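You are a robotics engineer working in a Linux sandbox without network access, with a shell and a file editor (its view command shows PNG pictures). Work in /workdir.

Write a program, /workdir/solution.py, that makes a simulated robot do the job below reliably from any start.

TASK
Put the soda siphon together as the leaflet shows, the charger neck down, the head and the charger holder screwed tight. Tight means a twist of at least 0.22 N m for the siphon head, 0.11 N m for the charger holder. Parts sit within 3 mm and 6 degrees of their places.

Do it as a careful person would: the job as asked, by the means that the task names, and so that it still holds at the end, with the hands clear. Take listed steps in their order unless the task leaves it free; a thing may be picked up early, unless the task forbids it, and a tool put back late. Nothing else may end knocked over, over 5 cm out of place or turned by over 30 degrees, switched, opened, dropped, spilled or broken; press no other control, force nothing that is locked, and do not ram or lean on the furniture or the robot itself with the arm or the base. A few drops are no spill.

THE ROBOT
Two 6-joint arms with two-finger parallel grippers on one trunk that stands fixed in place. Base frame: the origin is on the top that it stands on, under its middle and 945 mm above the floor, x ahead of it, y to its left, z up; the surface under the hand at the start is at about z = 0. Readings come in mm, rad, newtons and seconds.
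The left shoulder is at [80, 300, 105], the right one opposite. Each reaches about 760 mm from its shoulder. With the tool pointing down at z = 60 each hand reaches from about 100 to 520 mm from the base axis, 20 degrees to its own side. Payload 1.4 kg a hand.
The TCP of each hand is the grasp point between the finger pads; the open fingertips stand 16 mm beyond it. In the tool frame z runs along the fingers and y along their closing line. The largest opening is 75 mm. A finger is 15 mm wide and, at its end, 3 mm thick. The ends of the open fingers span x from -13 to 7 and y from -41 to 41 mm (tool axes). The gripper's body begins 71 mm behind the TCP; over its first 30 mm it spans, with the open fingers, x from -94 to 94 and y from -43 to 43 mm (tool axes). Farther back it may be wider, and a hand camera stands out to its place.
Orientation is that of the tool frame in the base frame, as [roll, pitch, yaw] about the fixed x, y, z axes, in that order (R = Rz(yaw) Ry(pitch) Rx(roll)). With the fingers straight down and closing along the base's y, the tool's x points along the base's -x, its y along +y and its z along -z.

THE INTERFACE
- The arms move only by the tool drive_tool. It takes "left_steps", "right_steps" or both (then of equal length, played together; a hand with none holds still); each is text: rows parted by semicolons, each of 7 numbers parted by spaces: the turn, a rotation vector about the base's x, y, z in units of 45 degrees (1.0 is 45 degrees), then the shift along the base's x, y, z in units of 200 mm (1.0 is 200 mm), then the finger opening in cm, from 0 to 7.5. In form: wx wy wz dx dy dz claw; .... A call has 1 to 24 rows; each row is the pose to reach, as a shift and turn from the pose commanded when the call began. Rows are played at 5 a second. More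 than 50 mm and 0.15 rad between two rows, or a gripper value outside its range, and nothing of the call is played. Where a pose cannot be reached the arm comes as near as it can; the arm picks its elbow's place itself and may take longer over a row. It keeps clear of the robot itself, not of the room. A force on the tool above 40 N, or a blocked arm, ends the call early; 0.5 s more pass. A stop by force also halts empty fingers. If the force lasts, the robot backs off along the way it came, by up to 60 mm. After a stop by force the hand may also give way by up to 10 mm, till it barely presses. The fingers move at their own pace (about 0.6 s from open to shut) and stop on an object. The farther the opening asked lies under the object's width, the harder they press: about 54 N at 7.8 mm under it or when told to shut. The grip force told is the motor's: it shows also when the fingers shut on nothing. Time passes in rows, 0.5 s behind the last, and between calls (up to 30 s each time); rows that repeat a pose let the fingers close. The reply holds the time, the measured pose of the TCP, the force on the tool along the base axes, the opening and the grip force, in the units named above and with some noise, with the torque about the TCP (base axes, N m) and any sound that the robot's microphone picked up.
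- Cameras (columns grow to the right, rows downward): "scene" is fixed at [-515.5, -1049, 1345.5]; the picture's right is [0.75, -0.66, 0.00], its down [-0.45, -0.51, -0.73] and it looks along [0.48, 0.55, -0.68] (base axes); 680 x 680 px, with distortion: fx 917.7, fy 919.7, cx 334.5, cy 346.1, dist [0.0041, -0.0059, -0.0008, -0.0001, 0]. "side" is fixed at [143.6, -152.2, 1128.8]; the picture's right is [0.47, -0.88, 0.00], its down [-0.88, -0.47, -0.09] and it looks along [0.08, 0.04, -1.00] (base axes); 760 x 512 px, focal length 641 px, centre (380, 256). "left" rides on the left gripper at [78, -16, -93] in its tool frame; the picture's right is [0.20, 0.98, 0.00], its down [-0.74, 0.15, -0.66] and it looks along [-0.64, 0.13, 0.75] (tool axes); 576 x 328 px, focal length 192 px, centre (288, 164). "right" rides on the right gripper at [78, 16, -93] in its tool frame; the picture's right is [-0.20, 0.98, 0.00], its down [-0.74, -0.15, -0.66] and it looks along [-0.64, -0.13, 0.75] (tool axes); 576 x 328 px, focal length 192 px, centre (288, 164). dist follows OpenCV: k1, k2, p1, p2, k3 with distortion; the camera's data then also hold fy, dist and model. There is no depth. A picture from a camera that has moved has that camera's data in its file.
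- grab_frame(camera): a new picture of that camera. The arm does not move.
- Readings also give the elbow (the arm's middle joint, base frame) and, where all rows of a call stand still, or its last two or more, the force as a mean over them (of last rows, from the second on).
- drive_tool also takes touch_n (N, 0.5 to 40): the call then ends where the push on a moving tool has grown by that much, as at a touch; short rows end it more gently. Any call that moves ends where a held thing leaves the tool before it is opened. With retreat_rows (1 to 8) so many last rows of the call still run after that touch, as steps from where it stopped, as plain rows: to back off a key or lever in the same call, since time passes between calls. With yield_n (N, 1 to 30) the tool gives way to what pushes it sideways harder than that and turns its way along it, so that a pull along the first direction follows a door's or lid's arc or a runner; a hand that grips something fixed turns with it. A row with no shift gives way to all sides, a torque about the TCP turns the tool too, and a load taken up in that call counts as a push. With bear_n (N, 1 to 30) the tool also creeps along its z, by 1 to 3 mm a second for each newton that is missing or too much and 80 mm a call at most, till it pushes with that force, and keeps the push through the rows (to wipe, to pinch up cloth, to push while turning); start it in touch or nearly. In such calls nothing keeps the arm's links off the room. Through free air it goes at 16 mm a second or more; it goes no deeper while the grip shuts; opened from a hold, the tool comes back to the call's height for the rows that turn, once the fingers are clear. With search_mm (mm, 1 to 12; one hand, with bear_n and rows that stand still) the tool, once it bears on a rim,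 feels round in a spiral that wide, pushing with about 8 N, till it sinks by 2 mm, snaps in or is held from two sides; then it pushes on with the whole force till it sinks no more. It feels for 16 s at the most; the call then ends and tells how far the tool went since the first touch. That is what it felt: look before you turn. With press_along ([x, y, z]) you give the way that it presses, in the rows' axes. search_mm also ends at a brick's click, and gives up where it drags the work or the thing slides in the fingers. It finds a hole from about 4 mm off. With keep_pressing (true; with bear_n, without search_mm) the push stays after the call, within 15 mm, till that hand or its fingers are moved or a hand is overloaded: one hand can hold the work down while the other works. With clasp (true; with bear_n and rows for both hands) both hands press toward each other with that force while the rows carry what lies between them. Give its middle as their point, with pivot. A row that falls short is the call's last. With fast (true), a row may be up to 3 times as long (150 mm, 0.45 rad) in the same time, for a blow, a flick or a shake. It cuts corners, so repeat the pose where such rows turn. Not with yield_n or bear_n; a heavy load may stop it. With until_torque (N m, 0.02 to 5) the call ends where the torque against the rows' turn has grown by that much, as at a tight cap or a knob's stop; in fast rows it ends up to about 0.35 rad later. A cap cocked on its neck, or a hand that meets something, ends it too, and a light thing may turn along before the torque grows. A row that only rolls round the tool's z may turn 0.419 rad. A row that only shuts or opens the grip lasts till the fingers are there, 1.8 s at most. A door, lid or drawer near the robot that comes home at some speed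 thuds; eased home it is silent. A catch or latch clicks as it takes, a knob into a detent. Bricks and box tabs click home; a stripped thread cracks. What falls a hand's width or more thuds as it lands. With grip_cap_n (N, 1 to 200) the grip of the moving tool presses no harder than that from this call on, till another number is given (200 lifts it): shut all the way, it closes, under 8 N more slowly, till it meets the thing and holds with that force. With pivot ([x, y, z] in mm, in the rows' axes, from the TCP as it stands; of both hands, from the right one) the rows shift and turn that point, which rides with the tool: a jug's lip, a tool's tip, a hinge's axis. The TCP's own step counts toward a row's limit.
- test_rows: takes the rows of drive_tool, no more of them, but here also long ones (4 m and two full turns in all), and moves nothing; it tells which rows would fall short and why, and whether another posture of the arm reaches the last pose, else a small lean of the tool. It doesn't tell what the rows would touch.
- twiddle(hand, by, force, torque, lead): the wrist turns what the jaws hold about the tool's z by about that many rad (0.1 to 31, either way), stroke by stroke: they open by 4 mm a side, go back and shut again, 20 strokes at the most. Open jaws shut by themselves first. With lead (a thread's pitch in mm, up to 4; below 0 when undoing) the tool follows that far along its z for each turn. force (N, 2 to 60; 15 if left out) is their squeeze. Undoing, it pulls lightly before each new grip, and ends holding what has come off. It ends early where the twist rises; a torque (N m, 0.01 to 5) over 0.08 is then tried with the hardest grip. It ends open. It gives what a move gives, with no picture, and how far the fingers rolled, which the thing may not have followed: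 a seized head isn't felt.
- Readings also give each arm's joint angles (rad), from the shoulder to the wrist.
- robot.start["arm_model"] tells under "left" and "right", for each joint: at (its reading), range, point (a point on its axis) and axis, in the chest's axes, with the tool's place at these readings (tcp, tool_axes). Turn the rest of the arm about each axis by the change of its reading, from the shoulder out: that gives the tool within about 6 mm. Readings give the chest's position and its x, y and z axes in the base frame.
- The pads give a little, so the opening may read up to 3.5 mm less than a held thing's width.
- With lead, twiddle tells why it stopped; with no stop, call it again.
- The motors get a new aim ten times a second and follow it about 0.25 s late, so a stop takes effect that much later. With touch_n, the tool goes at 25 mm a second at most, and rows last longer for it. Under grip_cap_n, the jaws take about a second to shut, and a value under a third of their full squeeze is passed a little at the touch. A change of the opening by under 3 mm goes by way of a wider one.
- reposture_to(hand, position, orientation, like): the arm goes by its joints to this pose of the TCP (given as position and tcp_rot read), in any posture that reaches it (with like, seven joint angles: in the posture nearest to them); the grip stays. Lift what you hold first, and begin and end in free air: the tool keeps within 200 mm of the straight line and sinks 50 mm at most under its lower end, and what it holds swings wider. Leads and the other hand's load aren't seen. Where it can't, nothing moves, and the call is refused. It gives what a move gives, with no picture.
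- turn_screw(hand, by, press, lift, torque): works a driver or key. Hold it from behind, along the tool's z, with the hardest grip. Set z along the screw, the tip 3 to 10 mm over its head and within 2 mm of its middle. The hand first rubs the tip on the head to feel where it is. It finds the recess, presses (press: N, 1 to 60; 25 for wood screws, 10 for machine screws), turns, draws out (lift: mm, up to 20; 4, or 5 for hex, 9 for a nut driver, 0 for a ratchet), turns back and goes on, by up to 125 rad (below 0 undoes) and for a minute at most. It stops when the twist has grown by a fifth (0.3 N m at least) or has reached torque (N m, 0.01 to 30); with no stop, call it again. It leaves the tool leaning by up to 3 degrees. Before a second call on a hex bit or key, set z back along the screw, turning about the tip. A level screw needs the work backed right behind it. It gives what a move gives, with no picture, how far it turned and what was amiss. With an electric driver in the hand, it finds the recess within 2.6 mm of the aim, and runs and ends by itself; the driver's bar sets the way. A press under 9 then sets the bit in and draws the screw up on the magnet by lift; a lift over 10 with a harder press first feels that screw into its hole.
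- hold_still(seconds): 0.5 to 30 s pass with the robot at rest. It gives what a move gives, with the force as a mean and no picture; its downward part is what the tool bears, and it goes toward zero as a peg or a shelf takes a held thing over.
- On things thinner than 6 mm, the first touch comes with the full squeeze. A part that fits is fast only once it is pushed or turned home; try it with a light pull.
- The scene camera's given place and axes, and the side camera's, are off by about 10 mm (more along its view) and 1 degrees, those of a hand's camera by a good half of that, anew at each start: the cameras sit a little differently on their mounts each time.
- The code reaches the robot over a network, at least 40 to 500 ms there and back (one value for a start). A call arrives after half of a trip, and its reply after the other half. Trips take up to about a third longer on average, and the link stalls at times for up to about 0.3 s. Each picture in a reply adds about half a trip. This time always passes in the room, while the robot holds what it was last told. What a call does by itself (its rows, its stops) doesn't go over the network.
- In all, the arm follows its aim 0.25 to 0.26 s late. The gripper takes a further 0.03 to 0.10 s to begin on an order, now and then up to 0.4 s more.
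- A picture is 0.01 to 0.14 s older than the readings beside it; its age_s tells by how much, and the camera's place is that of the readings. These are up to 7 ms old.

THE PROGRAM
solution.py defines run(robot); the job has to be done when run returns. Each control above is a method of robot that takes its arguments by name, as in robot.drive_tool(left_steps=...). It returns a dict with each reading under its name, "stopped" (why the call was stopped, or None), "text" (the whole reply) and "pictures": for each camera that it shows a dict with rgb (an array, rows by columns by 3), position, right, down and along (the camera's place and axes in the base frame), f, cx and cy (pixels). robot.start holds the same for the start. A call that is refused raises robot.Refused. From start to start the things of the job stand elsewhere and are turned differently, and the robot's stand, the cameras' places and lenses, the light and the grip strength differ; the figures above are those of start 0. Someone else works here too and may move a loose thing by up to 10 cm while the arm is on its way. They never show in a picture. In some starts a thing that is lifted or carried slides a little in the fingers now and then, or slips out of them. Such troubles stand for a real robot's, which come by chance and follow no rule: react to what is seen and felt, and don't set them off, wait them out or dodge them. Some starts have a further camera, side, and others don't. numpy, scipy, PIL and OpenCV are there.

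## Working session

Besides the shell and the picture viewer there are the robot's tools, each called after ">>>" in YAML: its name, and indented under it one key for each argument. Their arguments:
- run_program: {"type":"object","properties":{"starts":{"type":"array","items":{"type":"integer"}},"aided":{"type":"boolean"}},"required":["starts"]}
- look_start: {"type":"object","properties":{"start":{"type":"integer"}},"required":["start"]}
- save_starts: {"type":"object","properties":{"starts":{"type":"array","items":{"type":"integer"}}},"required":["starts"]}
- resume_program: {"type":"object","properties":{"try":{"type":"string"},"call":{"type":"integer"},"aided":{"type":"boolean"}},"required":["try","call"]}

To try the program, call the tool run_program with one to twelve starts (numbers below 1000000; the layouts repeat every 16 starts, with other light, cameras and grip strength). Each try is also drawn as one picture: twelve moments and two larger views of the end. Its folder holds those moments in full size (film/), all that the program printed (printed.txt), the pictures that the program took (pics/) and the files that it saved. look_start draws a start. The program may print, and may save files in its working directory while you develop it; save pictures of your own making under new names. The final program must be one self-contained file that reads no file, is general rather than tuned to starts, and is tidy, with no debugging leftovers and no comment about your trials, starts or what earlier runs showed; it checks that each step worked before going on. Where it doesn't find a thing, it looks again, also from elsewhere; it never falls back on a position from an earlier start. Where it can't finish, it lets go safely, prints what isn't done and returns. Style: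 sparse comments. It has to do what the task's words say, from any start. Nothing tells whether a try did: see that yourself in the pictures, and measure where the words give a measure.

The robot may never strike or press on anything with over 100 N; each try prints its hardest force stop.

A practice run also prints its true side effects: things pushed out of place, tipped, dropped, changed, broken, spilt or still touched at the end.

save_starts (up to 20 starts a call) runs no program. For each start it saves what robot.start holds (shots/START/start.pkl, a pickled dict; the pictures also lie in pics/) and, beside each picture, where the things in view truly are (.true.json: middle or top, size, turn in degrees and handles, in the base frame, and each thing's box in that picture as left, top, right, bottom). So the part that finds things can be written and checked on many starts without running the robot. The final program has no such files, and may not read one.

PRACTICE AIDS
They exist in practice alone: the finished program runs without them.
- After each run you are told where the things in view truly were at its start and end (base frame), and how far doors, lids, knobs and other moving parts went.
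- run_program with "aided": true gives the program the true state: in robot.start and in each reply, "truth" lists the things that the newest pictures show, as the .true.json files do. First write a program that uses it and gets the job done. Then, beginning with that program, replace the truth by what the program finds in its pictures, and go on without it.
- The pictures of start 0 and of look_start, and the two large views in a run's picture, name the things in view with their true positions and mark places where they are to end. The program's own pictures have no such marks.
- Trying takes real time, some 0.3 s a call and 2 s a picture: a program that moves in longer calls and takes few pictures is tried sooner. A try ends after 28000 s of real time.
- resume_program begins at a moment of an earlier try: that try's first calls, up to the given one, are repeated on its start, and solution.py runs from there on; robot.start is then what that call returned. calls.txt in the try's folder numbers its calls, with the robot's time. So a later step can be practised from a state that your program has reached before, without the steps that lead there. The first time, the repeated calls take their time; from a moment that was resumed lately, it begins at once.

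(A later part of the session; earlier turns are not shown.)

```bash
cd /workdir && cat src/d_motion.py src/e_search.py
```

```text
# ---------------------------------------------------------------- moving about

ROW_SHIFT, ROW_TURN, MOST_ROWS = 36.0, 0.12, 24
CEILING = 205.0


def strides(p, R):
    """Shift and turn between the poses that follow each other along the last pose axis."""
    cos = (dot(R[..., 1:, :, :], R[..., :-1, :, :]).sum(-1) - 1) / 2
    return norm(np.diff(p, axis=-2)), np.arccos(np.clip(cos, -1, 1))


class Rig(World):
    def __init__(self, robot):
        super().__init__()
        self.robot, self.random = robot, np.random.default_rng(0)
        self.note(robot.start)

    def picture(self, arm):
        return self.robot.grab_frame(camera=arm.name)['pictures'][arm.name]

    def look(self, arm, *parts):
        """Take a picture by hand and tell, for each part asked, whether it is seen about where it should be."""
        view = self.hand_view(arm, self.picture(arm))
        return [self.follow(arm, view, part) for part in parts]

    def drive(self, arm, path, openings, **options):
        p0, R0 = forward(arm.read + arm.slack, arm.side)
        p, R = forward(path, arm.side)
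        table = np.c_[rotvec(R @ R0.T) / (45 * DEG), (p - p0) / 200, openings / 10]
        steps = '; '.join(' '.join(f'{x:.5f}' for x in row) for row in table)
        try:
            reply = self.robot.drive_tool(**{arm.name + '_steps': steps}, **options)
        except self.robot.Refused as refusal:
            raise Trouble(f'a move of the {arm.name} arm was refused: {refusal}') from None
        self.note(reply)
        arm.slack = np.zeros(6) if reply['stopped'] else path[-1] - arm.read
        for hand in self.arms:
            if hand.part and hand.opening == 0 and hand.width < hand.grip.width - 7:
                part = self.detach(hand)
                part.lost = True
                raise Trouble(f'the {part.name} slipped out of the {hand.name} hand')
        if reply['stopped']:
            raise Trouble(reply['stopped'])

    def play(self, arm, path, keep=0.8, openings=None, **options):
        """Drive through joint angles. The arm rests short of its command; all but `keep` of that is made up later."""
        path = np.asarray(path) - (arm.q - arm.read)
        openings = np.full(len(path), arm.opening) if openings is None else np.array(openings, float)
        arm.opening = openings[-1]
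        for rows in np.array_split(np.arange(len(path)), -(-len(path) // MOST_ROWS)):
            self.drive(arm, path[rows], openings[rows], **options)
        if keep < 1:
            arm.slack = keep * np.clip(arm.slack, -DEG, DEG)

    def line(self, arm, p, R=None, step=ROW_SHIFT, about=None):
        """Joint angles on the way to a pose; the point `about` (else the TCP) goes straight."""
        p0, R0 = arm.pose()
        R = R0 if R is None else R
        lever = np.zeros(3) if about is None else R0.T @ (about - p0)
        w = rotvec(R @ R0.T)
        n = int(max((norm(p - p0) + norm(lever) * norm(w) / 2) / step, norm(w) / ROW_TURN)) + 1
        t = np.arange(1, n + 1)[:, None] / n
        Rs = turn(t * w) @ R0
        q, room = inverse((p0 + R0 @ lever) * (1 - t) + (p + R @ lever) * t - Rs @ lever, Rs, arm.side)
        if room.min() < -0.08:
            raise Trouble(f'the {arm.name} arm cannot reach')
        return q

    def glide(self, arm, p, R=None, step=ROW_SHIFT, about=None, **options):
        self.play(arm, self.line(arm, p, R, step, about), **options)

    def nudge(self, arm, shift, **options):
        self.glide(arm, arm.pose()[0] + shift, **options)

    def jaws(self, arm, opening, **options):
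        self.play(arm, [arm.q + arm.slack] * 2, 1, [opening] * 2, **options)

    def settle(self, arm, p, R, about=None, within=0.35):
        """Glide to a pose and repeat that until the readings agree."""
        lever = np.zeros(3) if about is None else arm.pose()[1].T @ (about - arm.pose()[0])
        for _ in range(4):
            self.glide(arm, p, R, 8, about, keep=0.35)
            at, turned = arm.pose()
            about = at + turned @ lever
            if norm((about - p - R @ lever) * [1, 1, 0.3]) < within:
                break

    def attach(self, arm, part):
        """The jaws have shut on a part and so centred it."""
        p, R = arm.pose()
        z = -arm.grip.p @ arm.grip.axis
        held, part.axis = R.T @ (part.at(z) - p) * [1, 0, 1], unit(R.T @ part.axis * [1, 0, 1])
        part.p, part.arm, arm.part = held - z * part.axis, arm, part
        self.belief.reset(part, np.array([1.5, 0.5, 1.5]), np.array([1, 2, 1]) * DEG, z)

    def detach(self, arm):
        part = arm.part
        part.p, part.axis = part.pose()
        part.arm = arm.part = None
        self.belief.reset(part, 4, 3 * DEG, part.shape.height / 2)
        return part

    def gaps(self, arm, q, opening=None, load=None, touching=()):
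        """For each pose and each ball of the arm, the distance to the nearest thing.

        The hand may meet what is in `touching`, and its fingers may then come down to the counter."""
        X, radii = arm_balls(q, arm.side, arm.width if opening is None else opening, load)
        floor = X[..., 2] + 10
        if touching:
            floor[..., -FINGER_BALLS:] += 12
        gap = np.minimum(ball_gap(X, np.vstack([self.other(arm).balls(), MAST])), floor)
        gap = np.minimum(gap, np.minimum(670 - X[..., 0], 720 - np.abs(X[..., 1])))
        for solid in self.solids(arm.part):
            middle, size = solid.bounds()
            near = norm(X - middle) - radii < size + 70
            near[..., :UPPER_BALLS] &= solid is not self.stands[arm is self.right]
            near[..., LINK_BALLS:] &= solid not in touching
            gap[near] = np.minimum(gap[near], solid.gap(X[near], hull=True))
        own = norm(X[..., LINK_BALLS:, None, :] - X[..., None, :UPPER_BALLS:2, :]).min(-1) - 46
        gap[..., LINK_BALLS:] = np.minimum(gap[..., LINK_BALLS:], own)
        return gap - radii

    def route(self, arm, goal):
        """Joint angles of a short way that keeps well clear: above loose things, but with the bottle upright and low."""
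        load, start, heavy = arm.part.balls() if arm.part else None, arm.q, arm.part is self.bottle
        ends, end_gaps = arm_balls(np.array([start, goal]), arm.side, arm.width, load)[0], self.gaps(
            arm, np.array([start, goal]), load=load)

        def through(vias, n):
            stops = np.concatenate([[[start]] * len(vias), vias, [[goal]] * len(vias)], 1)
            legs = np.linspace(stops[:, :-1], stops[:, 1:], n, endpoint=False, axis=2).reshape(len(vias), -1, 6)
            q = np.concatenate([legs, stops[:, -1:]], 1)
            p, R = forward(q, arm.side)
            if heavy:
                R = turn(swing(R @ arm.part.axis, UP)) @ R
            exact, room = inverse(p, R, arm.side)
            return exact if heavy else q, p, R, room

        def spare(q, wanted):
            """The gap beyond the wanted one, of which less is asked near a tight start or goal."""
            away = norm(arm_balls(q, arm.side, arm.width, load)[0][..., None, :, :] - ends)
            need = np.minimum(wanted, (end_gaps - 3 + wanted / 80 * away).min(-2))
            return (self.gaps(arm, q, load=load) - need).min(-1)

        def cost(vias):
            q, p, R, room = through(vias, 7)
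            shift, swung = strides(p, R)
            lowest = p[..., 2] + (-20 if load is None else np.minimum(R[..., 2, :] @ arm.part.p, -20))
            price = 1 + (np.abs(lowest - 35) if heavy else np.maximum(CEILING - lowest, 0)) / 40
            price += 50 * (room < 0.02) + 1000 * np.maximum(-room, 0) + (np.minimum(spare(q, 40), 0) / -9) ** 3
            return ((shift + 120 * swung) * (price[:, 1:] + price[:, :-1])).sum(1)

        size = min(np.abs(goal - start).max(), 0.5)
        for attempt in range(5):
            best = beads(start, goal, 4)[1:3]
            for spread in np.geomspace(0.5 * size + 0.2 * attempt, 0.08 * size + 0.01, 5 + 4 * attempt):
                noise = spread * self.random.normal(size=(32, 1, 6)) + spread * self.random.normal(size=(32, 2, 6)) / 2
                vias = np.clip(best + noise * (np.arange(32) > 0)[:, None, None], JOINT_LOW, JOINT_HIGH)
                best = vias[cost(vias).argmin()]
            q, p, R, room = (x[0] for x in through(best[None], 60))
            if spare(q, 14).min() >= 0 and room.min() > min(0, room[0], room[-1]) - 0.03:
                shift, swung = strides(p, R)
                pace = np.maximum(shift / ROW_SHIFT, swung / ROW_TURN) * (2 if heavy else 1)
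                along = np.r_[0, np.cumsum(pace)]
                marks = np.linspace(0, along[-1], int(along[-1]) + 2)[1:]
                return np.stack([np.interp(marks, along, angle) for angle in q.T], 1)
        raise Trouble(f'no clear way for the {arm.name} arm')

    def travel(self, arm, goal, opening=None):
        if opening is not None:
            arm.opening = opening
        if np.abs(goal - arm.q).max() > 3 * DEG or abs(arm.opening - arm.width) > 3 and not arm.part:
            with suppose(arm, width=max(arm.width, arm.opening)):
                path = self.route(arm, goal)
            self.play(arm, path)

    def viewpoint(self, arm, X, reaches, dips, merit, target=None):
        """Joint angles from which the hand's camera has X in plain view; `merit` rates the line of sight."""
        azimuth, reach, dip, off = grid(span(np.pi, 10 * DEG), reaches, np.array(dips) * DEG, [0, 12 * DEG, 24 * DEG]).T
        ray = level(azimuth) * np.cos(dip)[:, None] - UP * np.sin(dip)[:, None]
        eye, R = X - ray * reach[:, None], slanted(level(azimuth), 49 * DEG - dip + off)
        q, room = inverse(eye - R @ arm.eye, R, arm.side)
        ok = np.flatnonzero(room > 0.06)
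        gap = self.gaps(arm, q[ok], FULL_OPEN).min(-1)
        ok, gap = ok[gap > 15], gap[gap > 15]
        if not len(ok):
            raise Trouble(f'the {arm.name} hand finds no place to look from')
        blockers = np.vstack([self.other(arm).balls(), MAST]), self.solids(target)
        seen = sum(in_sight(eye[ok], X + dz * UP + 0 * eye[ok], *blockers) for dz in (-12, 0, 12))
        score = seen - (np.maximum(45 - gap, 0) / 20) ** 2 - reach[ok] / 100 - 0.1 * norm(q[ok] - arm.q) - off[ok]
        return q[ok[(score + 2 * np.minimum(room[ok], 0.2) + merit(ray[ok])).argmax()]]

    def rise(self, arm):
        p, R = arm.pose()
        self.glide(arm, np.r_[p[:2], max(p[2], 215)], slanted(unit(across(-R[:, 0], UP)), 25 * DEG))

    def withdraw(self, arm):
        """Open the jaws and take the fingers away from what they are round."""
        if arm.way_out is not None:
            for _ in range(2):
                if arm.opening < arm.grip.opening or arm.width < arm.grip.opening - 5:
                    with suppress(Trouble):
                        self.jaws(arm, arm.grip.opening)
            way_out, arm.way_out = arm.way_out, None
            self.nudge(arm, arm.pose()[1] @ way_out, step=18)

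    def parked(self, arm):
        return arm.reaching(np.array([280.0, 330 * arm.side, 300]), slanted(level(0.0), 45 * DEG))

    def park(self, *arms):
        for arm in arms:
            self.withdraw(arm)
        for arm in arms:
            self.travel(arm, self.parked(arm), FULL_OPEN)


# ---------------------------------------------------------------- finding things

TOUR = np.array([[5, -15, 94, 82, 116, 87], [38, -7, 86, 79, 88, -6], [70, -1, 82, 80, 70, 59],
                 [77, -6, 87, 81, 96, -86], [84, -3, 100, 76, 139, -109], [30, -39, 120, 82, 120, -110]]) * DEG
COUNTER = grid(np.arange(0, 450, 15.0), np.arange(-400, 450, 15.0), [0.0])
HOLE_PITCH = 50
BLOCK_TOP = np.array([(1, 1, 2), (-1, 1, 2), (-1, -1, 2), (1, -1, 2)]) * BLOCK_HALF
BOARD = np.array([(-95.0, 210, 1), (-95, -210, 1), (53, -210, 267), (53, 210, 267)])


def on_counter(X):
    return (X[:, 0] > -70) & (X[:, 0] < 620) & (np.abs(X[:, 1]) < 650)


def unlike(rays, earlier):
    """How far lines of sight differ from those used earlier."""
    return 2 * np.minimum(norm(rays[:, None] - np.array(earlier)).min(1), 1) if earlier else 0


@dataclass
class Shot:
    arm: Arm
    readings: dict
    picture: dict
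    sights: dict


class Finder(Rig):
    def rests(self, part, fallen):
        """The poses that a part may rest in over the origin: foot, axis and the heights that show."""
        sunk = {self.riser: 6, self.charger: 36}.get(part)
        rests = [(sunk * UP, UP, (2 * BLOCK_HALF[2] + 1 - sunk, 999)) if sunk else (0 * UP, UP, WHOLE)]
        if fallen:
            azimuths = np.linspace(0, 2 * np.pi, int(min(part.shape.height / 2.4, 60)), endpoint=False)
            rests += [(*part.shape.lying(a), WHOLE) for a in azimuths]
            if part is self.sleeve:
                rests.append((part.shape.height * UP, -UP, WHOLE))
            if part is self.charger:
                rests += [(rests[0][0], unit(UP + 0.35 * ahead), rests[0][2]) for ahead in level(np.arange(8) * np.pi / 4)]
        return rests

    def shoot(self, arm, parts, fallen, within=on_counter):
        shot = Shot(arm, self.readings, self.picture(arm), {})
        view = self.hand_view(arm, shot.picture)
        bare = view.visible(COUNTER, COUNTER)[0]
        if len(bare) > 100 or len(bare) and arm.white is None:
            arm.white = view.white = np.median(view.read(view.rgb, view.pixels(bare)), 0)
        for part in parts:
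            shot.sights[part] = [] if view.white is None else scan(view, part, self.rests(part, fallen), within)
        return shot

    def tour(self, parts, fallen):
        """Let both hands look over the whole counter."""
        shots = []
        for arm in self.arms:
            for q in TOUR[self.gaps(arm, TOUR).min(-1) > 15]:
                self.travel(arm, q)
                shots.append(self.shoot(arm, parts, fallen))
            self.park(arm)
        return shots

    def replay(self, shots):
        now = self.readings
        for i, shot in enumerate(shots):
            self.note(shot.readings)
            yield i, shot.arm, self.hand_view(shot.arm, shot.picture)
        self.note(now)

    def agree(self, shots, part):
        """Put a part where its sightings agree best; returns the numbers of the shots that bear that out."""
        found = [(i, s) for i, shot in enumerate(shots) for s in shot.sights[part] if s.merit > 0.3]
        if not found:
            return []
        number, merit, reach, foot, axis = map(np.array, zip(*((i, s.merit, s.reach, *s.rest[:2]) for i, s in found)))
        middle = foot + axis * np.mean(part.coloured)
        apart = norm(middle[:, None] - middle) / (0.13 * np.hypot(reach[:, None], reach))
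        weight = np.exp(-apart ** 2 - (norm(axis[:, None] - axis) / 0.4) ** 2) * (merit - 0.3)
        support = np.array([(weight * (number == i)).max(1) for i in range(len(shots))]).T
        best = support.sum(1).argmax()
        if support[best].sum() < 0.3:
            return []
        weight = weight[best] / reach ** 2
        part.p, part.axis, part.shown = found[weight.argmax()][1].rest
        part.p = part.p + across(weight @ middle / weight.sum() - part.at(np.mean(part.coloured)), UP)
        self.rest(part, 20)
        return np.flatnonzero(support[best] > 0.03)

    def rest(self, part, doubt):
        """A part has come to rest on the counter or in the block, within `doubt` of where it is believed to be."""
        lying, lever = abs(part.axis[2]) < 0.5, part is self.head
        lean = 8 if lying and lever else 4 if part.shown != WHOLE else 1.5 if lying or part is self.sleeve else 0.3
        shift = np.array([doubt, doubt, 3 if lying and lever else 0.5])
        self.belief.reset(part, shift, np.array([lean, lean, 10]) * DEG, np.mean(part.coloured) * lying)

    def find(self, shots, parts):
        """Find parts in shots, and measure them anew in the shots that show them; returns those still missing."""
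        showing = {part: self.agree(shots, part) for part in parts}
        seen = set()
        for i, arm, view in self.replay(shots):
            seen |= {part for part in parts if i in showing[part] and self.see(arm, view, part)}
        for part in parts:
            part.lost = part not in seen
            if part.lost:
                part.p = None
        return [part for part in parts if part.lost]

    def fit_frame(self, shots, corners, places, steps):
        """The place (x, y, turn) of a rectangle: the best of those given, then of others round it."""
        for slack in (3, 1):
            score = sum(frame_score(view, corners, places, slack) for _, _, view in self.replay(shots))
            best = places[score.argmax()]
            places = best + grid(*(span(1.5 * step, step / 4) for step in steps))
        return best

    def find_block(self, shots, part):
        x, y, offset, yaw = grid([-5, 0, 5], [-5, 0, 5], [0, HOLE_PITCH], span(np.pi, 4 * DEG)).T
        places = np.c_[part.p[:2] + np.c_[x, y] + offset[:, None] * level(yaw)[:, :2], yaw]
        x, y, yaw = self.fit_frame(shots, BLOCK_TOP, places, (4, 4, 3 * DEG))
        self.block.p, self.block.R = np.array([x, y, BLOCK_HALF[2]]), turn(yaw * UP)
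        self.belief.tie(self.block, part)

    def find_leaflet(self, shots):
        places = grid(np.arange(380, 700, 16.0), span(500, 16), span(28 * DEG, 4 * DEG))
        x, y, yaw = self.fit_frame(shots, BOARD, places, (16, 16, 4 * DEG))
        self.leaflet.R = turn(yaw * UP) @ basis(unit(BOARD[3] - BOARD[0]), [0, -1, 0])
        self.leaflet.p = np.array([x, y, 0]) + turn(yaw * UP) @ BOARD.mean(0) + 40 * self.leaflet.R[:, 2]
        self.belief.tie(self.leaflet, self.bottle)

    def survey(self):
        for arm in self.arms:
            if arm.name in self.robot.start['pictures']:
                self.hand_view(arm, self.robot.start['pictures'][arm.name])
            self.rise(arm)
        for arm in self.arms:
            self.travel(arm, TOUR[0], FULL_OPEN)
        shots = self.tour(self.parts, False)
        self.find(shots, self.parts)
        self.find_leaflet(shots)
        if not (self.riser.lost and self.charger.lost):
            self.find_block(shots, self.charger if self.riser.lost else self.riser)

    def locate(self, part):
        """Look for a lost part: first round where it last was, then everywhere."""
        last = None if part.p is None else across(part.at(part.shape.height / 2), UP)
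        part.p, shots, rays = None, [], []
        if last is not None and part is not self.bottle:
            for arm in sorted(self.arms, key=lambda a: -a.side * last[1]):
                for _ in range(2):
                    with suppress(Trouble):
                        q = self.viewpoint(arm, last + 20 * UP, [290, 340], [50, 62, 74], lambda ray: unlike(ray, rays))
                        self.travel(arm, q, FULL_OPEN)
                        shots.append(self.shoot(arm, [part], True, lambda X: norm(X - last) < 280))
                        rays.append(arm.gaze(last))
                self.park(arm)
                if not self.find(shots, [part]):
                    break
        if part.lost:
            shots += self.tour([part], True)
            if self.find(shots, [part]):
                raise Trouble(f'the {part.name} is nowhere to be seen')
        if part.shown != WHOLE and (self.block.p is None or self.block.gap(part.at(8)) > -8):
            self.find_block(shots, part)
```

```bash
cd /workdir && cat src/f_handle.py
```

```text
# ---------------------------------------------------------------- picking up and putting down

SPINS = np.arange(48) * 7.5 * DEG
GOOD = 0.6

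Stance = namedtuple('Stance', 'merit R')
Move = namedtuple('Move', 'merit arm grip')


@dataclass(eq=False)
class Grip:
    """A part's pose in tool axes, its width there, the grip's force, and how much less good it is than others."""
    p: np.ndarray
    axis: np.ndarray
    width: float
    force: float
    cost: float

    @classmethod
    def on(cls, shape, force, z, tilt, short=0, cost=0):
        """At height z, the fingers `tilt` degrees off the part's axis and `short` of it."""
        axis = -np.array([np.sin(tilt * DEG), 0, np.cos(tilt * DEG)])
        width = 2 * shape.radius_at(min(z, shape.height - 3))
        return cls(short * unit(across(UP, axis)) - z * axis, axis, width, force, cost)

    @property
    def opening(self):
        return min(self.width + 28, FULL_OPEN)

    @property
    def z(self):
        return -self.p @ self.axis


def grips(shape, force, *places):
    return [Grip.on(shape, force, *place, cost=0.04 * i) for i, place in enumerate(places)]


GRIPS = {
    'bottle': grips(BOTTLE, 200, (183, 35), (181, 50, 2), (178, 65, 2), (115, 90, 4), (130, 70), (120, -90)),
    'measuring sleeve': grips(SLEEVE, 15, (57, 35), (57, 50, 2), (61, 42), (55, 65, 5), (55, 78, 5), (55, 90, 5),
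                              (55, -90, 5), (12, -125, 6)),
    'riser tube': grips(RISER, 20, (166, 55), (166, 65, 4), (165, 78, 6), (165, 90, 6), (165, -90, 6)),
    'siphon head': grips(HEAD, 40, (66.5, 42, 3), (65, 55, 3), (68, 25, 2), (61, 75, 3), (58, 90, 2), (58, -90, 2)),
    'charger': grips(CHARGER, 15, (54, 35), (52, 50), (50, 70, 8), (50, 90, 8), (45, -90, 8)),
    'charger holder': grips(HOLDER, 30, (52, 55), (54, 40), (56, 25), (48, 70, 3), (45, 90, 3), (40, -90, 3))}


def onto(held, p, axis, R):
    """The tool pose nearest to the axes R that has what it holds at (p, axis)."""
    R = turn(swing(R @ held.axis, axis)) @ R
    return p - R @ held.p, R


def way_out(R):
    return unit(UP / 2 - R[..., 2])


def best_move(takes, puts):
    """The arm and grip that suit both ends of a move best."""
    moves = [Move(min(take.merit, puts[key].merit) + 0.05 * (take.merit + puts[key].merit) - key[1].cost, *key)
             for key, take in takes.items() if key in puts and min(take.merit, puts[key].merit) > 0]
    return max(moves, key=lambda move: move.merit, default=Move(-1, None, None))


class Handler(Finder):
    def stance(self, arm, grip, p, axis, lifts, touching):
        """The best tool axes for having a part at (p, axis), coming from behind and rising by `lifts`."""
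        sideways = np.cross(UP, axis) if abs(axis[2]) < 0.9 else [0, 1, 0]
        R = turn(SPINS[:, None] * axis) @ basis(axis, sideways) @ basis(grip.axis, [0, 1, 0]).T
        tcp = p - R @ grip.p
        q, room = inverse(np.array([tcp + d * way_out(R) for d in (0, 30, 65)] + [tcp + h * UP for h in lifts]), R, arm.side)
        room, lowest = room.min(0), tcp[:, 2] + (R[:, 2] @ np.vstack(finger_corners(grip.opening)).T).min(1)
        ok = np.flatnonzero((room > 0.02) & (lowest > 1.5))
        if not len(ok):
            return Stance(-1, None)
        gap, room = self.gaps(arm, q[:, ok], grip.opening, touching=touching).min((0, 2)), room[ok]
        merit = np.minimum(np.minimum((gap + 2) / 17, room / 0.15), 1)
        stretch = max(norm(p[:2] - ARM_BASE[:2] * [1, arm.side]) - 450, 0)
        merit *= 1 + 0.005 * np.minimum(gap, 40) + 0.4 * np.minimum(room, 0.4) - 0.04 * np.abs(q[0, ok, 5]) - stretch / 900
        return Stance(merit.max(), R[ok[merit.argmax()]])

    def stances(self, keys, p, axis, lifts, touching):
        return {(arm, grip): self.stance(arm, grip, p, axis, lifts, touching) for arm, grip in keys}

    def ways_to_hold(self, part):
        capped = part is self.bottle and part.shape.height > 205
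        return [(arm, grip) for arm in self.arms for grip in GRIPS[part.name] if not (capped and grip.z > 150)]

    def on_bottle(self, part):
        if part is self.bottle or part.p is None or self.bottle.p is None:
            return False
        return norm(across(part.at(0) - self.bottle.p, UP)) < 25 and part.at(part.shape.height)[2] > 150

    def lift(self, part):
        """How far a part has to rise to be free."""
        if self.on_bottle(part):
            return max(self.bottle.hull.height + 20 - part.at(0)[2], 10)
        return 40 + 0.7 * max(part.shown[0], 0)

    def takes(self, part, keys=None, gone=()):
        touching = [part, *gone, self.bottle] if self.on_bottle(part) else [part, *gone]
        return self.stances(keys or self.ways_to_hold(part), *part.pose(), [self.lift(part)], touching)

    def approach(self, arm, part, grip, R):
        """Bring the open fingers round a part, looking on the way."""
        p, R = onto(grip, *part.pose(), R)
        self.travel(arm, arm.reaching(p + 65 * way_out(R), R), grip.opening)
        self.unsettle(part, 4, 3 * DEG)
        for stage, back in enumerate((22, 0, 0, 0, 0)):
            if not self.look(arm, part)[0] and not self.look(arm, part)[0]:
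                part.lost = True
                raise Trouble(f'the {part.name} is not where it was')
            p, R = onto(grip, *part.pose(), R)
            if stage > 1 and norm((p - arm.pose()[0]) * [1, 1, 0.8]) < 2:
                break
            arm.grip, arm.way_out = grip, R.T @ way_out(R) * 50
            self.settle(arm, p + back * way_out(R), R, within=1.5 if back else 0.7)
            self.unsettle(part, 0.7, 0.5 * DEG)

    def shut(self, arm, part):
        for _ in range(2):
            self.jaws(arm, 0, grip_cap_n=arm.grip.force)
            if abs(arm.width - arm.grip.width + 1.5) < 3:
                return
        part.lost = True
        raise Trouble(f'the {arm.name} hand has not got the {part.name}')

    def pick(self, arm, part, grip, R):
        self.approach(arm, part, grip, R)
        self.shut(arm, part)
        lift = self.lift(part)
        self.attach(arm, part)
        self.look(arm, part)
        p, R = arm.pose()
        self.glide(arm, p + lift * UP, R, step=10)
        if arm.pose()[0][2] < p[2] + lift - 6:
            self.glide(arm, p + lift * UP, R, step=10, keep=0.2)
        part.shown = WHOLE
        self.unsettle(part, 1, 2 * DEG)
        self.look(arm, part)

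    def held(self, arm):
        return replace(arm.grip, p=arm.part.p, axis=arm.part.axis)

    def let_go(self, arm):
        part = self.detach(arm)
        self.withdraw(arm)
        return part

    def put_down(self, arm, p, axis):
        part = arm.part
        merit, R = self.stance(arm, self.held(arm), p + 2 * UP, axis, [35], [part])
        if merit <= 0:
            raise Trouble(f'the {part.name} cannot be put down there')
        self.travel(arm, arm.reaching(*onto(part, p + 35 * UP, axis, R)))
        for height in (12, -3 * axis[2]):
            self.unsettle(part, 1.5, 2 * DEG)
            self.look(arm, part)
            self.settle(arm, *onto(part, p + height * UP, axis, arm.pose()[1]), within=1)
        self.let_go(arm)
        part.p, part.axis = np.r_[part.p[:2], p[2]], axis
        self.rest(part, 4)
        part.lost = not self.look(arm, part)[0]
        if part.lost:
            raise Trouble(f'the {part.name} did not stay where it was put')

    def free_rests(self, part, spots):
        """Poses on the counter, clear of all else, that a part may be put down in, with what speaks against each."""
        rests = [(0 * UP, UP, 0)] if part not in (self.riser, self.charger) else []
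        if part is not self.bottle:
            rests += [(*part.shape.lying(a), 0.3 if part is self.head else 0.05) for a in np.arange(8) * np.pi / 4]
        for spot in spots:
            for foot, axis, cost in rests:
                with suppose(part, p=spot + foot, axis=axis):
                    balls = part.balls()
                if min((solid.gap(balls[:, :3], hull=True) - balls[:, 3]).min() for solid in self.solids(part)) > 20:
                    yield spot + foot, axis, cost

    def detour(self, part, takes, puts):
        """A move to a place on the counter from which the part is better to take: merit, move and pose."""
        spots = grid(np.arange(170, 400, 45.0), span(180, 45), [0])
        spots = spots[np.argsort(norm(spots - [280, 0, 0]) + 0.3 * norm(spots - part.at(0)))]
        first_keys, second_keys = ([key for key in ends if ends[key].merit > 0] for ends in (takes, puts))
        best = -1, None, None
        for tried, (p, axis, cost) in enumerate(self.free_rests(part, spots) if second_keys else ()):
            first = best_move(takes, self.stances(first_keys, p, axis, [35], [part]))
            if first.merit - cost > best[0]:
                second = best_move(self.stances(second_keys, p, axis, [40], [part]), puts)
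                merit = min(first.merit, max(second.merit, 0.3)) - cost
                best = max(best, (merit, first, (p, axis)), key=lambda b: b[0])
            if best[0] > 1 - 0.005 * tried:
                break
        return best

    def fetch(self, part, puts):
        """Pick a part up so that it can go to the stances `puts`; if need be, put it down elsewhere first."""
        for detours in range(3):
            takes = self.takes(part)
            move = best_move(takes, puts)
            merit, first, pose = self.detour(part, takes, puts) if move.merit < GOOD and detours < 2 else (-1, None, None)
            if first is None or move.merit > max(merit - 0.4, 0):
                break
            self.pick(first.arm, part, first.grip, takes[first.arm, first.grip].R)
            self.put_down(first.arm, *pose)
            self.park(first.arm)
        if move.arm is None:
            raise Trouble(f'neither hand can take the {part.name} to its place')
        self.pick(move.arm, part, move.grip, takes[move.arm, move.grip].R)
        return move.arm

    def empty_hands(self):
        """Put down on the counter what a hand still holds, and park both."""
        for arm in sorted(self.arms, key=lambda a: a.part is not None):
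            if arm.part:
                part, held = arm.part, self.held(arm)
                if self.on_bottle(part):
                    self.nudge(arm, self.lift(part) * UP, step=10)
                spots = grid(np.arange(130, 430, 40.0), span(400, 40), [0])
                for p, axis, _ in self.free_rests(part, spots[np.argsort(norm(spots - part.at(0)))]):
                    if self.stance(arm, held, p + 2 * UP, axis, [35], [part]).merit > GOOD:
                        self.put_down(arm, p, axis)
                        break
                else:
                    raise Trouble(f'there is no place to put the {part.name} down')
            self.park(arm)
```

```bash
cd /workdir && cat src/g_job.py
```

```text
# ---------------------------------------------------------------- the siphon

@dataclass
class Thread:
    """Pitch, the twist aimed at, and where and how far off upright (degrees) the fingers turn the cap."""
    pitch: float
    twist: float
    z: float
    tilts: tuple
    force: float


@dataclass
class Fit:
    """Heights of a part's lower end over the bottle's foot: at the mouth, on the way in, put in, and when home."""
    mouth: float
    stages: tuple
    rest: float
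    home: float
    thread: Thread = None


FITS = {
    'measuring sleeve': Fit(180, (170, 143), 130.3, 130.3),
    'riser tube': Fit(189.3, (179, 140, 90, 42), 29, 29),
    'siphon head': Fit(199, (186, 178, 171), 177, 171, Thread(2.0, 0.44, 64, (45, 55, 65), 40)),
    'charger': Fit(235, (225,), 217, 217),
    'charger holder': Fit(281.5, (270, 241, 233, 226), 229.5, 225, Thread(1.5, 0.36, 48, (50, 60, 70), 30))}
STEADYING = grips(BOTTLE, 40, (114, 90, 4), (122, 90, 4), (124, 95, 4))
LONGEST_STROKE, WIND_UP, FIRM_TWIST = 125 * DEG, 0.03 / DEG, 0.22

Arc = namedtuple('Arc', 'merit tilt start end')
Station = namedtuple('Station', 'merit arm grip R')


def stacked(heights):
    """Outline and hull of the bottle with these parts on it. The charger leans loosely, so it is in the hull only."""
    shape = hull = BOTTLE
    for part, z in heights.items():
        shape, hull = shape if part.shape is CHARGER else shape.topped(part.shape, z), hull.topped(part.hull, z)
    return dict(shape=shape, hull=hull)


class Job(Handler):
    def __init__(self, robot):
        super().__init__(robot)
        self.fitted, self.to_do = {}, list(self.parts[1:])

    def stack(self, part, z):
        if z is None:
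            self.fitted.pop(part, None)
        else:
            self.fitted[part], part.p, part.lost = z, None, False
        vars(self.bottle).update(stacked(self.fitted))

    # Where to work

    def seatings(self, part, keys=None, gone=()):
        fit = FITS[part.name]
        depth = fit.mouth - fit.stages[-1]
        keys = keys or [(arm, grip) for arm, grip in self.ways_to_hold(part) if grip.z > 40]
        touching = [self.bottle, part, *gone] + [self.charger] * (part is self.holder)
        return self.stances(keys, self.bottle.at(fit.stages[-1]), self.bottle.axis, [depth / 2, depth + 25], touching)

    def arc(self, arm, part, gone=()):
        """The best slant and the azimuths between which a hand can turn a cap."""
        fit, best = FITS[part.name], Arc(-1, 0, 0, 0)
        p, opening = self.bottle.at(fit.home + fit.thread.z + 3), Grip.on(part.shape, 0, fit.thread.z, 0).opening
        azimuths = span(np.pi, 4 * DEG) + bearing(p - ARM_BASE * [1, arm.side, 1])
        for tilt in np.array(fit.thread.tilts) * DEG:
            R = slanted(level(azimuths), tilt)
            q, room = inverse(np.array([p + 0 * way_out(R), p + 55 * way_out(R)]), R, arm.side)
            ok = (room[0] > 0.08) & (room[1] > 0.02)
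            ok[ok] = self.gaps(arm, q[:, ok], opening, touching=[self.bottle, part, *gone]).min((0, 2)) > 15
            for a, b in np.flatnonzero(np.diff(np.r_[0, ok, 0])).reshape(-1, 2):
                middle, swept = (azimuths[a] + azimuths[b - 1]) / 2, min(azimuths[b - 1] - azimuths[a], LONGEST_STROKE)
                merit = (swept - 30 * DEG) / (75 * DEG) - 0.2 * abs(tilt - 55 * DEG)
                best = max(best, Arc(merit, tilt, middle + swept / 2, middle - swept / 2))
        return best

    def station(self, part, gone=()):
        """The best way for one hand to steady the bottle while the other turns a cap."""
        best = Station(-1, None, None, None)
        for arm in self.arms:
            for grip in STEADYING:
                merit, R = self.stance(arm, grip, self.bottle.p, UP, [], [self.bottle, part, *gone])
                if merit - grip.cost > max(best.merit, 0):
                    with arm.supposed_at(arm.reaching(*onto(grip, self.bottle.p, UP, R))):
                        merit = min(merit - grip.cost, self.arc(self.other(arm), part, gone).merit)
                    best = max(best, Station(merit, arm, grip, R), key=lambda station: station.merit)
        return best

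    def workability(self, foot, enough):
        """How well the steps still to do would go with the bottle there."""
        merit, heights = 2, dict(self.fitted)
        for i, part in enumerate(self.to_do):
            gone = self.to_do[:i]
            with suppose(self.bottle, p=foot, axis=UP, **stacked(heights)):
                if FITS[part.name].thread:
                    merit = min(merit, self.station(part, gone).merit)
                if part not in self.fitted and merit > enough:
                    puts = self.seatings(part, gone=gone)
                    merit = min(merit, max(put.merit for put in puts.values()))
                    if not part.lost and merit > enough:
                        direct = best_move(self.takes(part, gone=gone), puts).merit
                        merit = min(merit, max(direct, GOOD + 0.05 if part.shown == WHOLE else 0.3))
            if merit <= enough:
                break
            heights[part] = FITS[part.name].home
        return merit

    def place_bottle(self):
        """Stand the bottle where both hands can work on it, unless they can where it is."""
        bottle = self.bottle
        best = (self.workability(bottle.p, 0) if bottle.axis[2] > 0.9 else -1) + 0.15, None, None
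        if best[0] > (0.35 if self.fitted else GOOD + 0.15):
            return
        takes = self.takes(bottle)
        keys = [key for key in takes if takes[key].merit > 0]
        spots = grid(np.arange(210, 420, 25.0), span(175, 25), [0])
        spots = spots[np.argsort(norm(spots - [335, 0, 0]) + 0.35 * norm(spots - bottle.p))]
        for tried, (foot, _, _) in enumerate(self.free_rests(bottle, spots)):
            puts = self.stances(keys, foot, UP, [35], [bottle])
            merit = max(best_move(takes, puts).merit, GOOD - 0.1)
            if merit > best[0]:
                best = max(best, (min(merit, self.workability(foot, best[0])), foot), key=lambda b: b[0])
            if best[0] > 1 - 0.008 * tried:
                break
        if best[1] is not None:
            arm = self.fetch(bottle, self.stances(self.ways_to_hold(bottle), best[1], UP, [35], [bottle]))
            self.put_down(arm, best[1], UP)
            self.park(arm)

    # Putting a part in

    def over(self, arm, height):
        """The tool pose that has the held part on the bottle's axis; the holder first seeks the charger's top."""
        p = self.bottle.at(height)
        if arm.part is self.holder:
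            p = p + across(self.charger.at(CHARGER.height) - p, UP) * np.clip((height - 250) / 40, 0, 0.6)
        return onto(arm.part, p, self.bottle.axis, arm.pose()[1])

    def height(self, part):
        return (part.at(0) - self.bottle.p) @ self.bottle.axis

    def expect(self, part, z):
        part.p, part.axis, part.shown = self.bottle.at(z), self.bottle.axis, WHOLE
        if part is self.charger:
            self.belief.reset(part, 3, 6 * DEG, 10)
        else:
            self.belief.reset(part, np.array([2, 2, 5]), 2 * DEG, part.shape.height)

    def watch(self, arm):
        """Both hands look at the held part and at the bottle."""
        part, bottle = arm.part, self.bottle
        self.unsettle(part, 0.3, 0.3 * DEG)
        self.unsettle(bottle, 0.3, 0)
        beside = [self.charger] if part is self.holder and self.height(part) > 275 else []
        own, other = self.look(arm, part, bottle), self.look(self.other(arm), bottle, part, *beside)
        return own[1] or other[0], own[0] or other[1]

    def post(self, arm, earlier):
        """Send the free hand to look across the direction in which the held part's place is least sure."""
        part, fit, helper = arm.part, FITS[arm.part.name], self.other(arm)
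        unsure = np.r_[np.linalg.eigh(self.belief.spread(part, self.bottle, part.at(0))[:2, :2])[1][:, 1], 0]
        p, R = self.over(arm, fit.stages[-1])
        swept = np.vstack([arm.q, arm.reaching(np.array([p, (p + arm.pose()[0]) / 2, p + 50 * way_out(R)]), R)])
        X = self.bottle.at(fit.mouth + 5)
        with arm.supposed_at(swept):
            q = self.viewpoint(helper, X, [190, 220, 260], [5, 15, 30],
                               lambda ray: ray[:, 2] - 4 * (ray @ unsure) ** 2 + unlike(ray, earlier), self.bottle)
        self.travel(helper, q, FULL_OPEN)
        earlier.append(helper.gaze(X))

    def centre(self, arm):
        """Line the held part up just over the mouth; tells how far off it may still be."""
        part, height = arm.part, FITS[arm.part.name].mouth + 5
        for _ in range(4):
            self.settle(arm, *self.over(arm, height), about=part.at(0))
            self.watch(arm)
            p, R = self.over(arm, height)
            if norm(across(p + R @ part.p - part.at(0), UP)) < 0.7 and norm(part.pose()[1] - self.bottle.axis) < 1.5 * DEG:
                break
        return np.sqrt(np.linalg.eigvalsh(self.belief.spread(part, self.bottle, part.at(0))[:2, :2])[1])

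    def lower(self, arm):
        """Lower the held part stage by stage; tells whether it went in."""
        part, fit = arm.part, FITS[arm.part.name]
        for height in fit.stages:
            for _ in range(2):
                self.glide(arm, *self.over(arm, height), step=8, about=part.at(0))
                self.watch(arm)
                if self.height(part) < max(height + 4, fit.rest + 2.5):
                    break
            else:
                return False
        return True

    def insert(self, arm):
        part, fit, rays = arm.part, FITS[arm.part.name], []
        held = self.held(arm)
        merit, R = self.seatings(part, [(arm, held)])[arm, held]
        if merit <= 0:
            raise Trouble(f'the {part.name} has turned in the hand')
        self.travel(arm, arm.reaching(*onto(part, self.bottle.at(fit.mouth + 25), self.bottle.axis, R)))
        if part is self.holder:
            self.expect(self.charger, self.fitted[self.charger])
        self.unsettle(part, 2, 3 * DEG)
        self.look(arm, part, self.bottle)
        blind = 0
        for attempt in range(6):
            self.post(arm, rays)
            bottle_seen, part_seen = self.watch(arm)
            if not (bottle_seen and part_seen):
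                blind += 1
                if blind == 3:
                    self.bottle.lost = not bottle_seen
                    raise Trouble(f'the {part.name} is not seen over the bottle')
            elif (self.centre(arm) < 1.2 or attempt) and self.lower(arm):
                self.let_go(arm)
                return
            if self.height(part) < fit.mouth + 2:
                self.nudge(arm, (fit.mouth + 6 - self.height(part)) * UP, step=10)
        raise Trouble(f'the {part.name} does not go in')

    def seated(self, part, z, posted=None):
        """Whether a part is seen to sit on the bottle at height z. If it sits amiss, its pose is kept."""
        self.stack(part, None)
        self.expect(part, z)
        X, rays, sightings = self.bottle.at(z + part.shape.height - 10), [], 0
        for attempt in range(3):
            arm = posted or self.arms[attempt % 2]
            if posted:
                self.look(self.other(arm), self.bottle, part)
            else:
                self.park(self.other(arm))
                self.travel(arm, self.viewpoint(arm, X, [190, 220], [5, 15, 30],
                                                lambda ray: 2 * ray[:, 2] + unlike(ray, rays), part), FULL_OPEN)
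            posted = None
            rays.append(arm.gaze(X))
            bottle_seen, part_seen = self.look(arm, self.bottle, part)
            sightings += part_seen
            off, lean = self.height(part) - z, norm(part.axis - self.bottle.axis)
            aside = norm(across(part.at(max(FITS[part.name].stages[0] - z, 0)) - self.bottle.p, self.bottle.axis))
            if bottle_seen and part_seen and abs(off) < 2.5 and aside < 4 and lean < (14 if part is self.charger else 5) * DEG:
                self.stack(part, z)
                return True
        part.lost = sightings < 2 or off < -3
        return False

    def fit(self, part, again):
        rest = FITS[part.name].rest
        if again and (part.p is None or self.on_bottle(part)) and self.seated(part, rest):
            return
        self.park(*self.arms)
        if part.lost:
            self.locate(part)
        self.place_bottle()
        arm = self.fetch(part, self.seatings(part))
        self.insert(arm)
        if not self.seated(part, rest, self.other(arm)):
            raise Trouble(f'the {part.name} does not sit right')

    # Screwing a cap on

    def ring(self, arm, part, arc, azimuths, press=0):
        p = self.bottle.at(self.fitted[part] + FITS[part.name].thread.z)
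        return arm.reaching(p - np.multiply.outer(press, UP), slanted(level(np.array(azimuths)), arc.tilt))

    def stroke(self, arm, part, arc, angle, force):
        """Shut the jaws on the cap at the arc's start and turn it."""
        t = np.linspace(0, 1, int(angle / (7 * DEG)) + 2)
        q = self.ring(arm, part, arc, arc.start - angle * t, t * angle / (60 * DEG))
        self.play(arm, np.vstack([q[:1], q[:1], q]), openings=[arm.grip.opening] + [0] * (len(q) + 1), grip_cap_n=force)
        if arm.width < arm.grip.width - 5:
            raise Trouble(f'the fingers have slipped off the {part.name}')

    def swing_back(self, arm, part, arc, angle):
        """Open the jaws, go back by the angle turned, and look again."""
        fit = FITS[part.name]
        self.stack(part, max(self.fitted[part] - angle / (2 * np.pi) * fit.thread.pitch, fit.home))
        q = self.ring(arm, part, arc, np.linspace(arc.start - angle, arc.start, int(angle / (16 * DEG)) + 2))
        path = np.vstack([arm.q + arm.slack, q[1:], q[-1:]])
        self.play(arm, path, openings=[arm.grip.opening] * len(path), fast=True)
        self.belief.loosen(self.bottle, np.array([0.7, 0.7, 0]), 0.2 * DEG, 115)
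        self.look(arm, self.bottle)

    def snug(self, arm, part, arc):
        """Turn on in small steps, with the hardest grip, until both arms feel the twist."""
        aim, steady, swept, strain = FITS[part.name].thread.twist, self.other(arm), 0, 0
        while swept < 7 * np.pi:
            self.stroke(arm, part, arc, 0, 200)
            angle, step = 0, 8 * DEG
            while angle + step <= arc.start - arc.end:
                self.play(arm, self.ring(arm, part, arc, arc.start - angle - step * np.array([0.5, 1, 1, 1]), 1), keep=1)
                angle, twist = angle + step, (arm.torque[2] - steady.torque[2]) / 2
                strain += step * max(twist - FIRM_TWIST, 0)
                if twist > aim or strain > 2.5 * DEG:
                    return
                step = np.clip((aim - twist) / WIND_UP, 3 * DEG, (10 if swept + angle < np.pi / 2 else 16) * DEG)
            swept += angle
            self.swing_back(arm, part, arc, angle)
        raise Trouble(f'the {part.name} does not get tight')

    def tighten(self, part):
        fit = FITS[part.name]
        self.charger.p = None if self.charger in self.fitted else self.charger.p
        self.park(*self.arms)
        self.place_bottle()
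        merit, steady, grip, R = self.station(part)
        if merit <= 0:
            raise Trouble(f'the hands find no room to screw the {part.name} on')
        self.approach(steady, self.bottle, grip, R)
        self.shut(steady, self.bottle)
        self.belief.loosen(self.bottle, np.array([1.5, 1.5, 0]), 0.3 * DEG, 115)
        self.look(steady, self.bottle)
        arm = self.other(steady)
        arc = self.arc(arm, part)
        if arc.merit <= 0:
            raise Trouble(f'the {arm.name} hand has no room to turn the {part.name}')
        grip = Grip.on(self.bottle.shape, fit.thread.force, self.fitted[part] + fit.thread.z, arc.tilt / DEG)
        self.approach(arm, self.bottle, grip, slanted(level(arc.start), arc.tilt))
        while (free := (self.fitted[part] - fit.home) / fit.thread.pitch * 2 * np.pi - 20 * DEG) > 5 * DEG:
            angle = free / np.ceil(free / (arc.start - arc.end))
            self.stroke(arm, part, arc, angle, grip.force)
            self.swing_back(arm, part, arc, angle)
        self.snug(arm, part, arc)
        self.withdraw(arm)
        self.withdraw(steady)
        self.belief.loosen(self.bottle, np.array([3, 3, 0]), 0.3 * DEG)
        if not self.seated(part, fit.home):
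            if not part.lost and self.height(part) < fit.rest + 2.5:
                self.stack(part, np.clip(self.height(part) - 1, fit.home, fit.rest))
            raise Trouble(f'the {part.name} is not screwed home')

    # The whole job

    def mount(self, part):
        for attempt in range(8):
            try:
                self.empty_hands()
                if self.bottle.lost:
                    self.locate(self.bottle)
                if part not in self.fitted:
                    self.fit(part, attempt > 0)
                if FITS[part.name].thread:
                    self.tighten(part)
                return
            except Trouble as trouble:
                print(f'{part.name}: {trouble}')
        raise Trouble(f'giving up on the {part.name}')

    def clear_away(self):
        for _ in range(3):
            with suppress(Trouble):
                return self.empty_hands()
        for arm in self.arms:
            with suppress(Trouble):
                if arm.part:
                    self.let_go(arm)
                self.park(arm)

    def assemble(self):
        try:
            self.survey()
            while self.to_do:
                self.mount(self.to_do[0])
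                print(f'The {self.to_do.pop(0).name} is in place.')
        except Trouble as trouble:
            print(f'Not done: {", ".join(part.name for part in self.to_do)} ({trouble}).')
        self.clear_away()


def run(robot):
    Job(robot).assemble()
```

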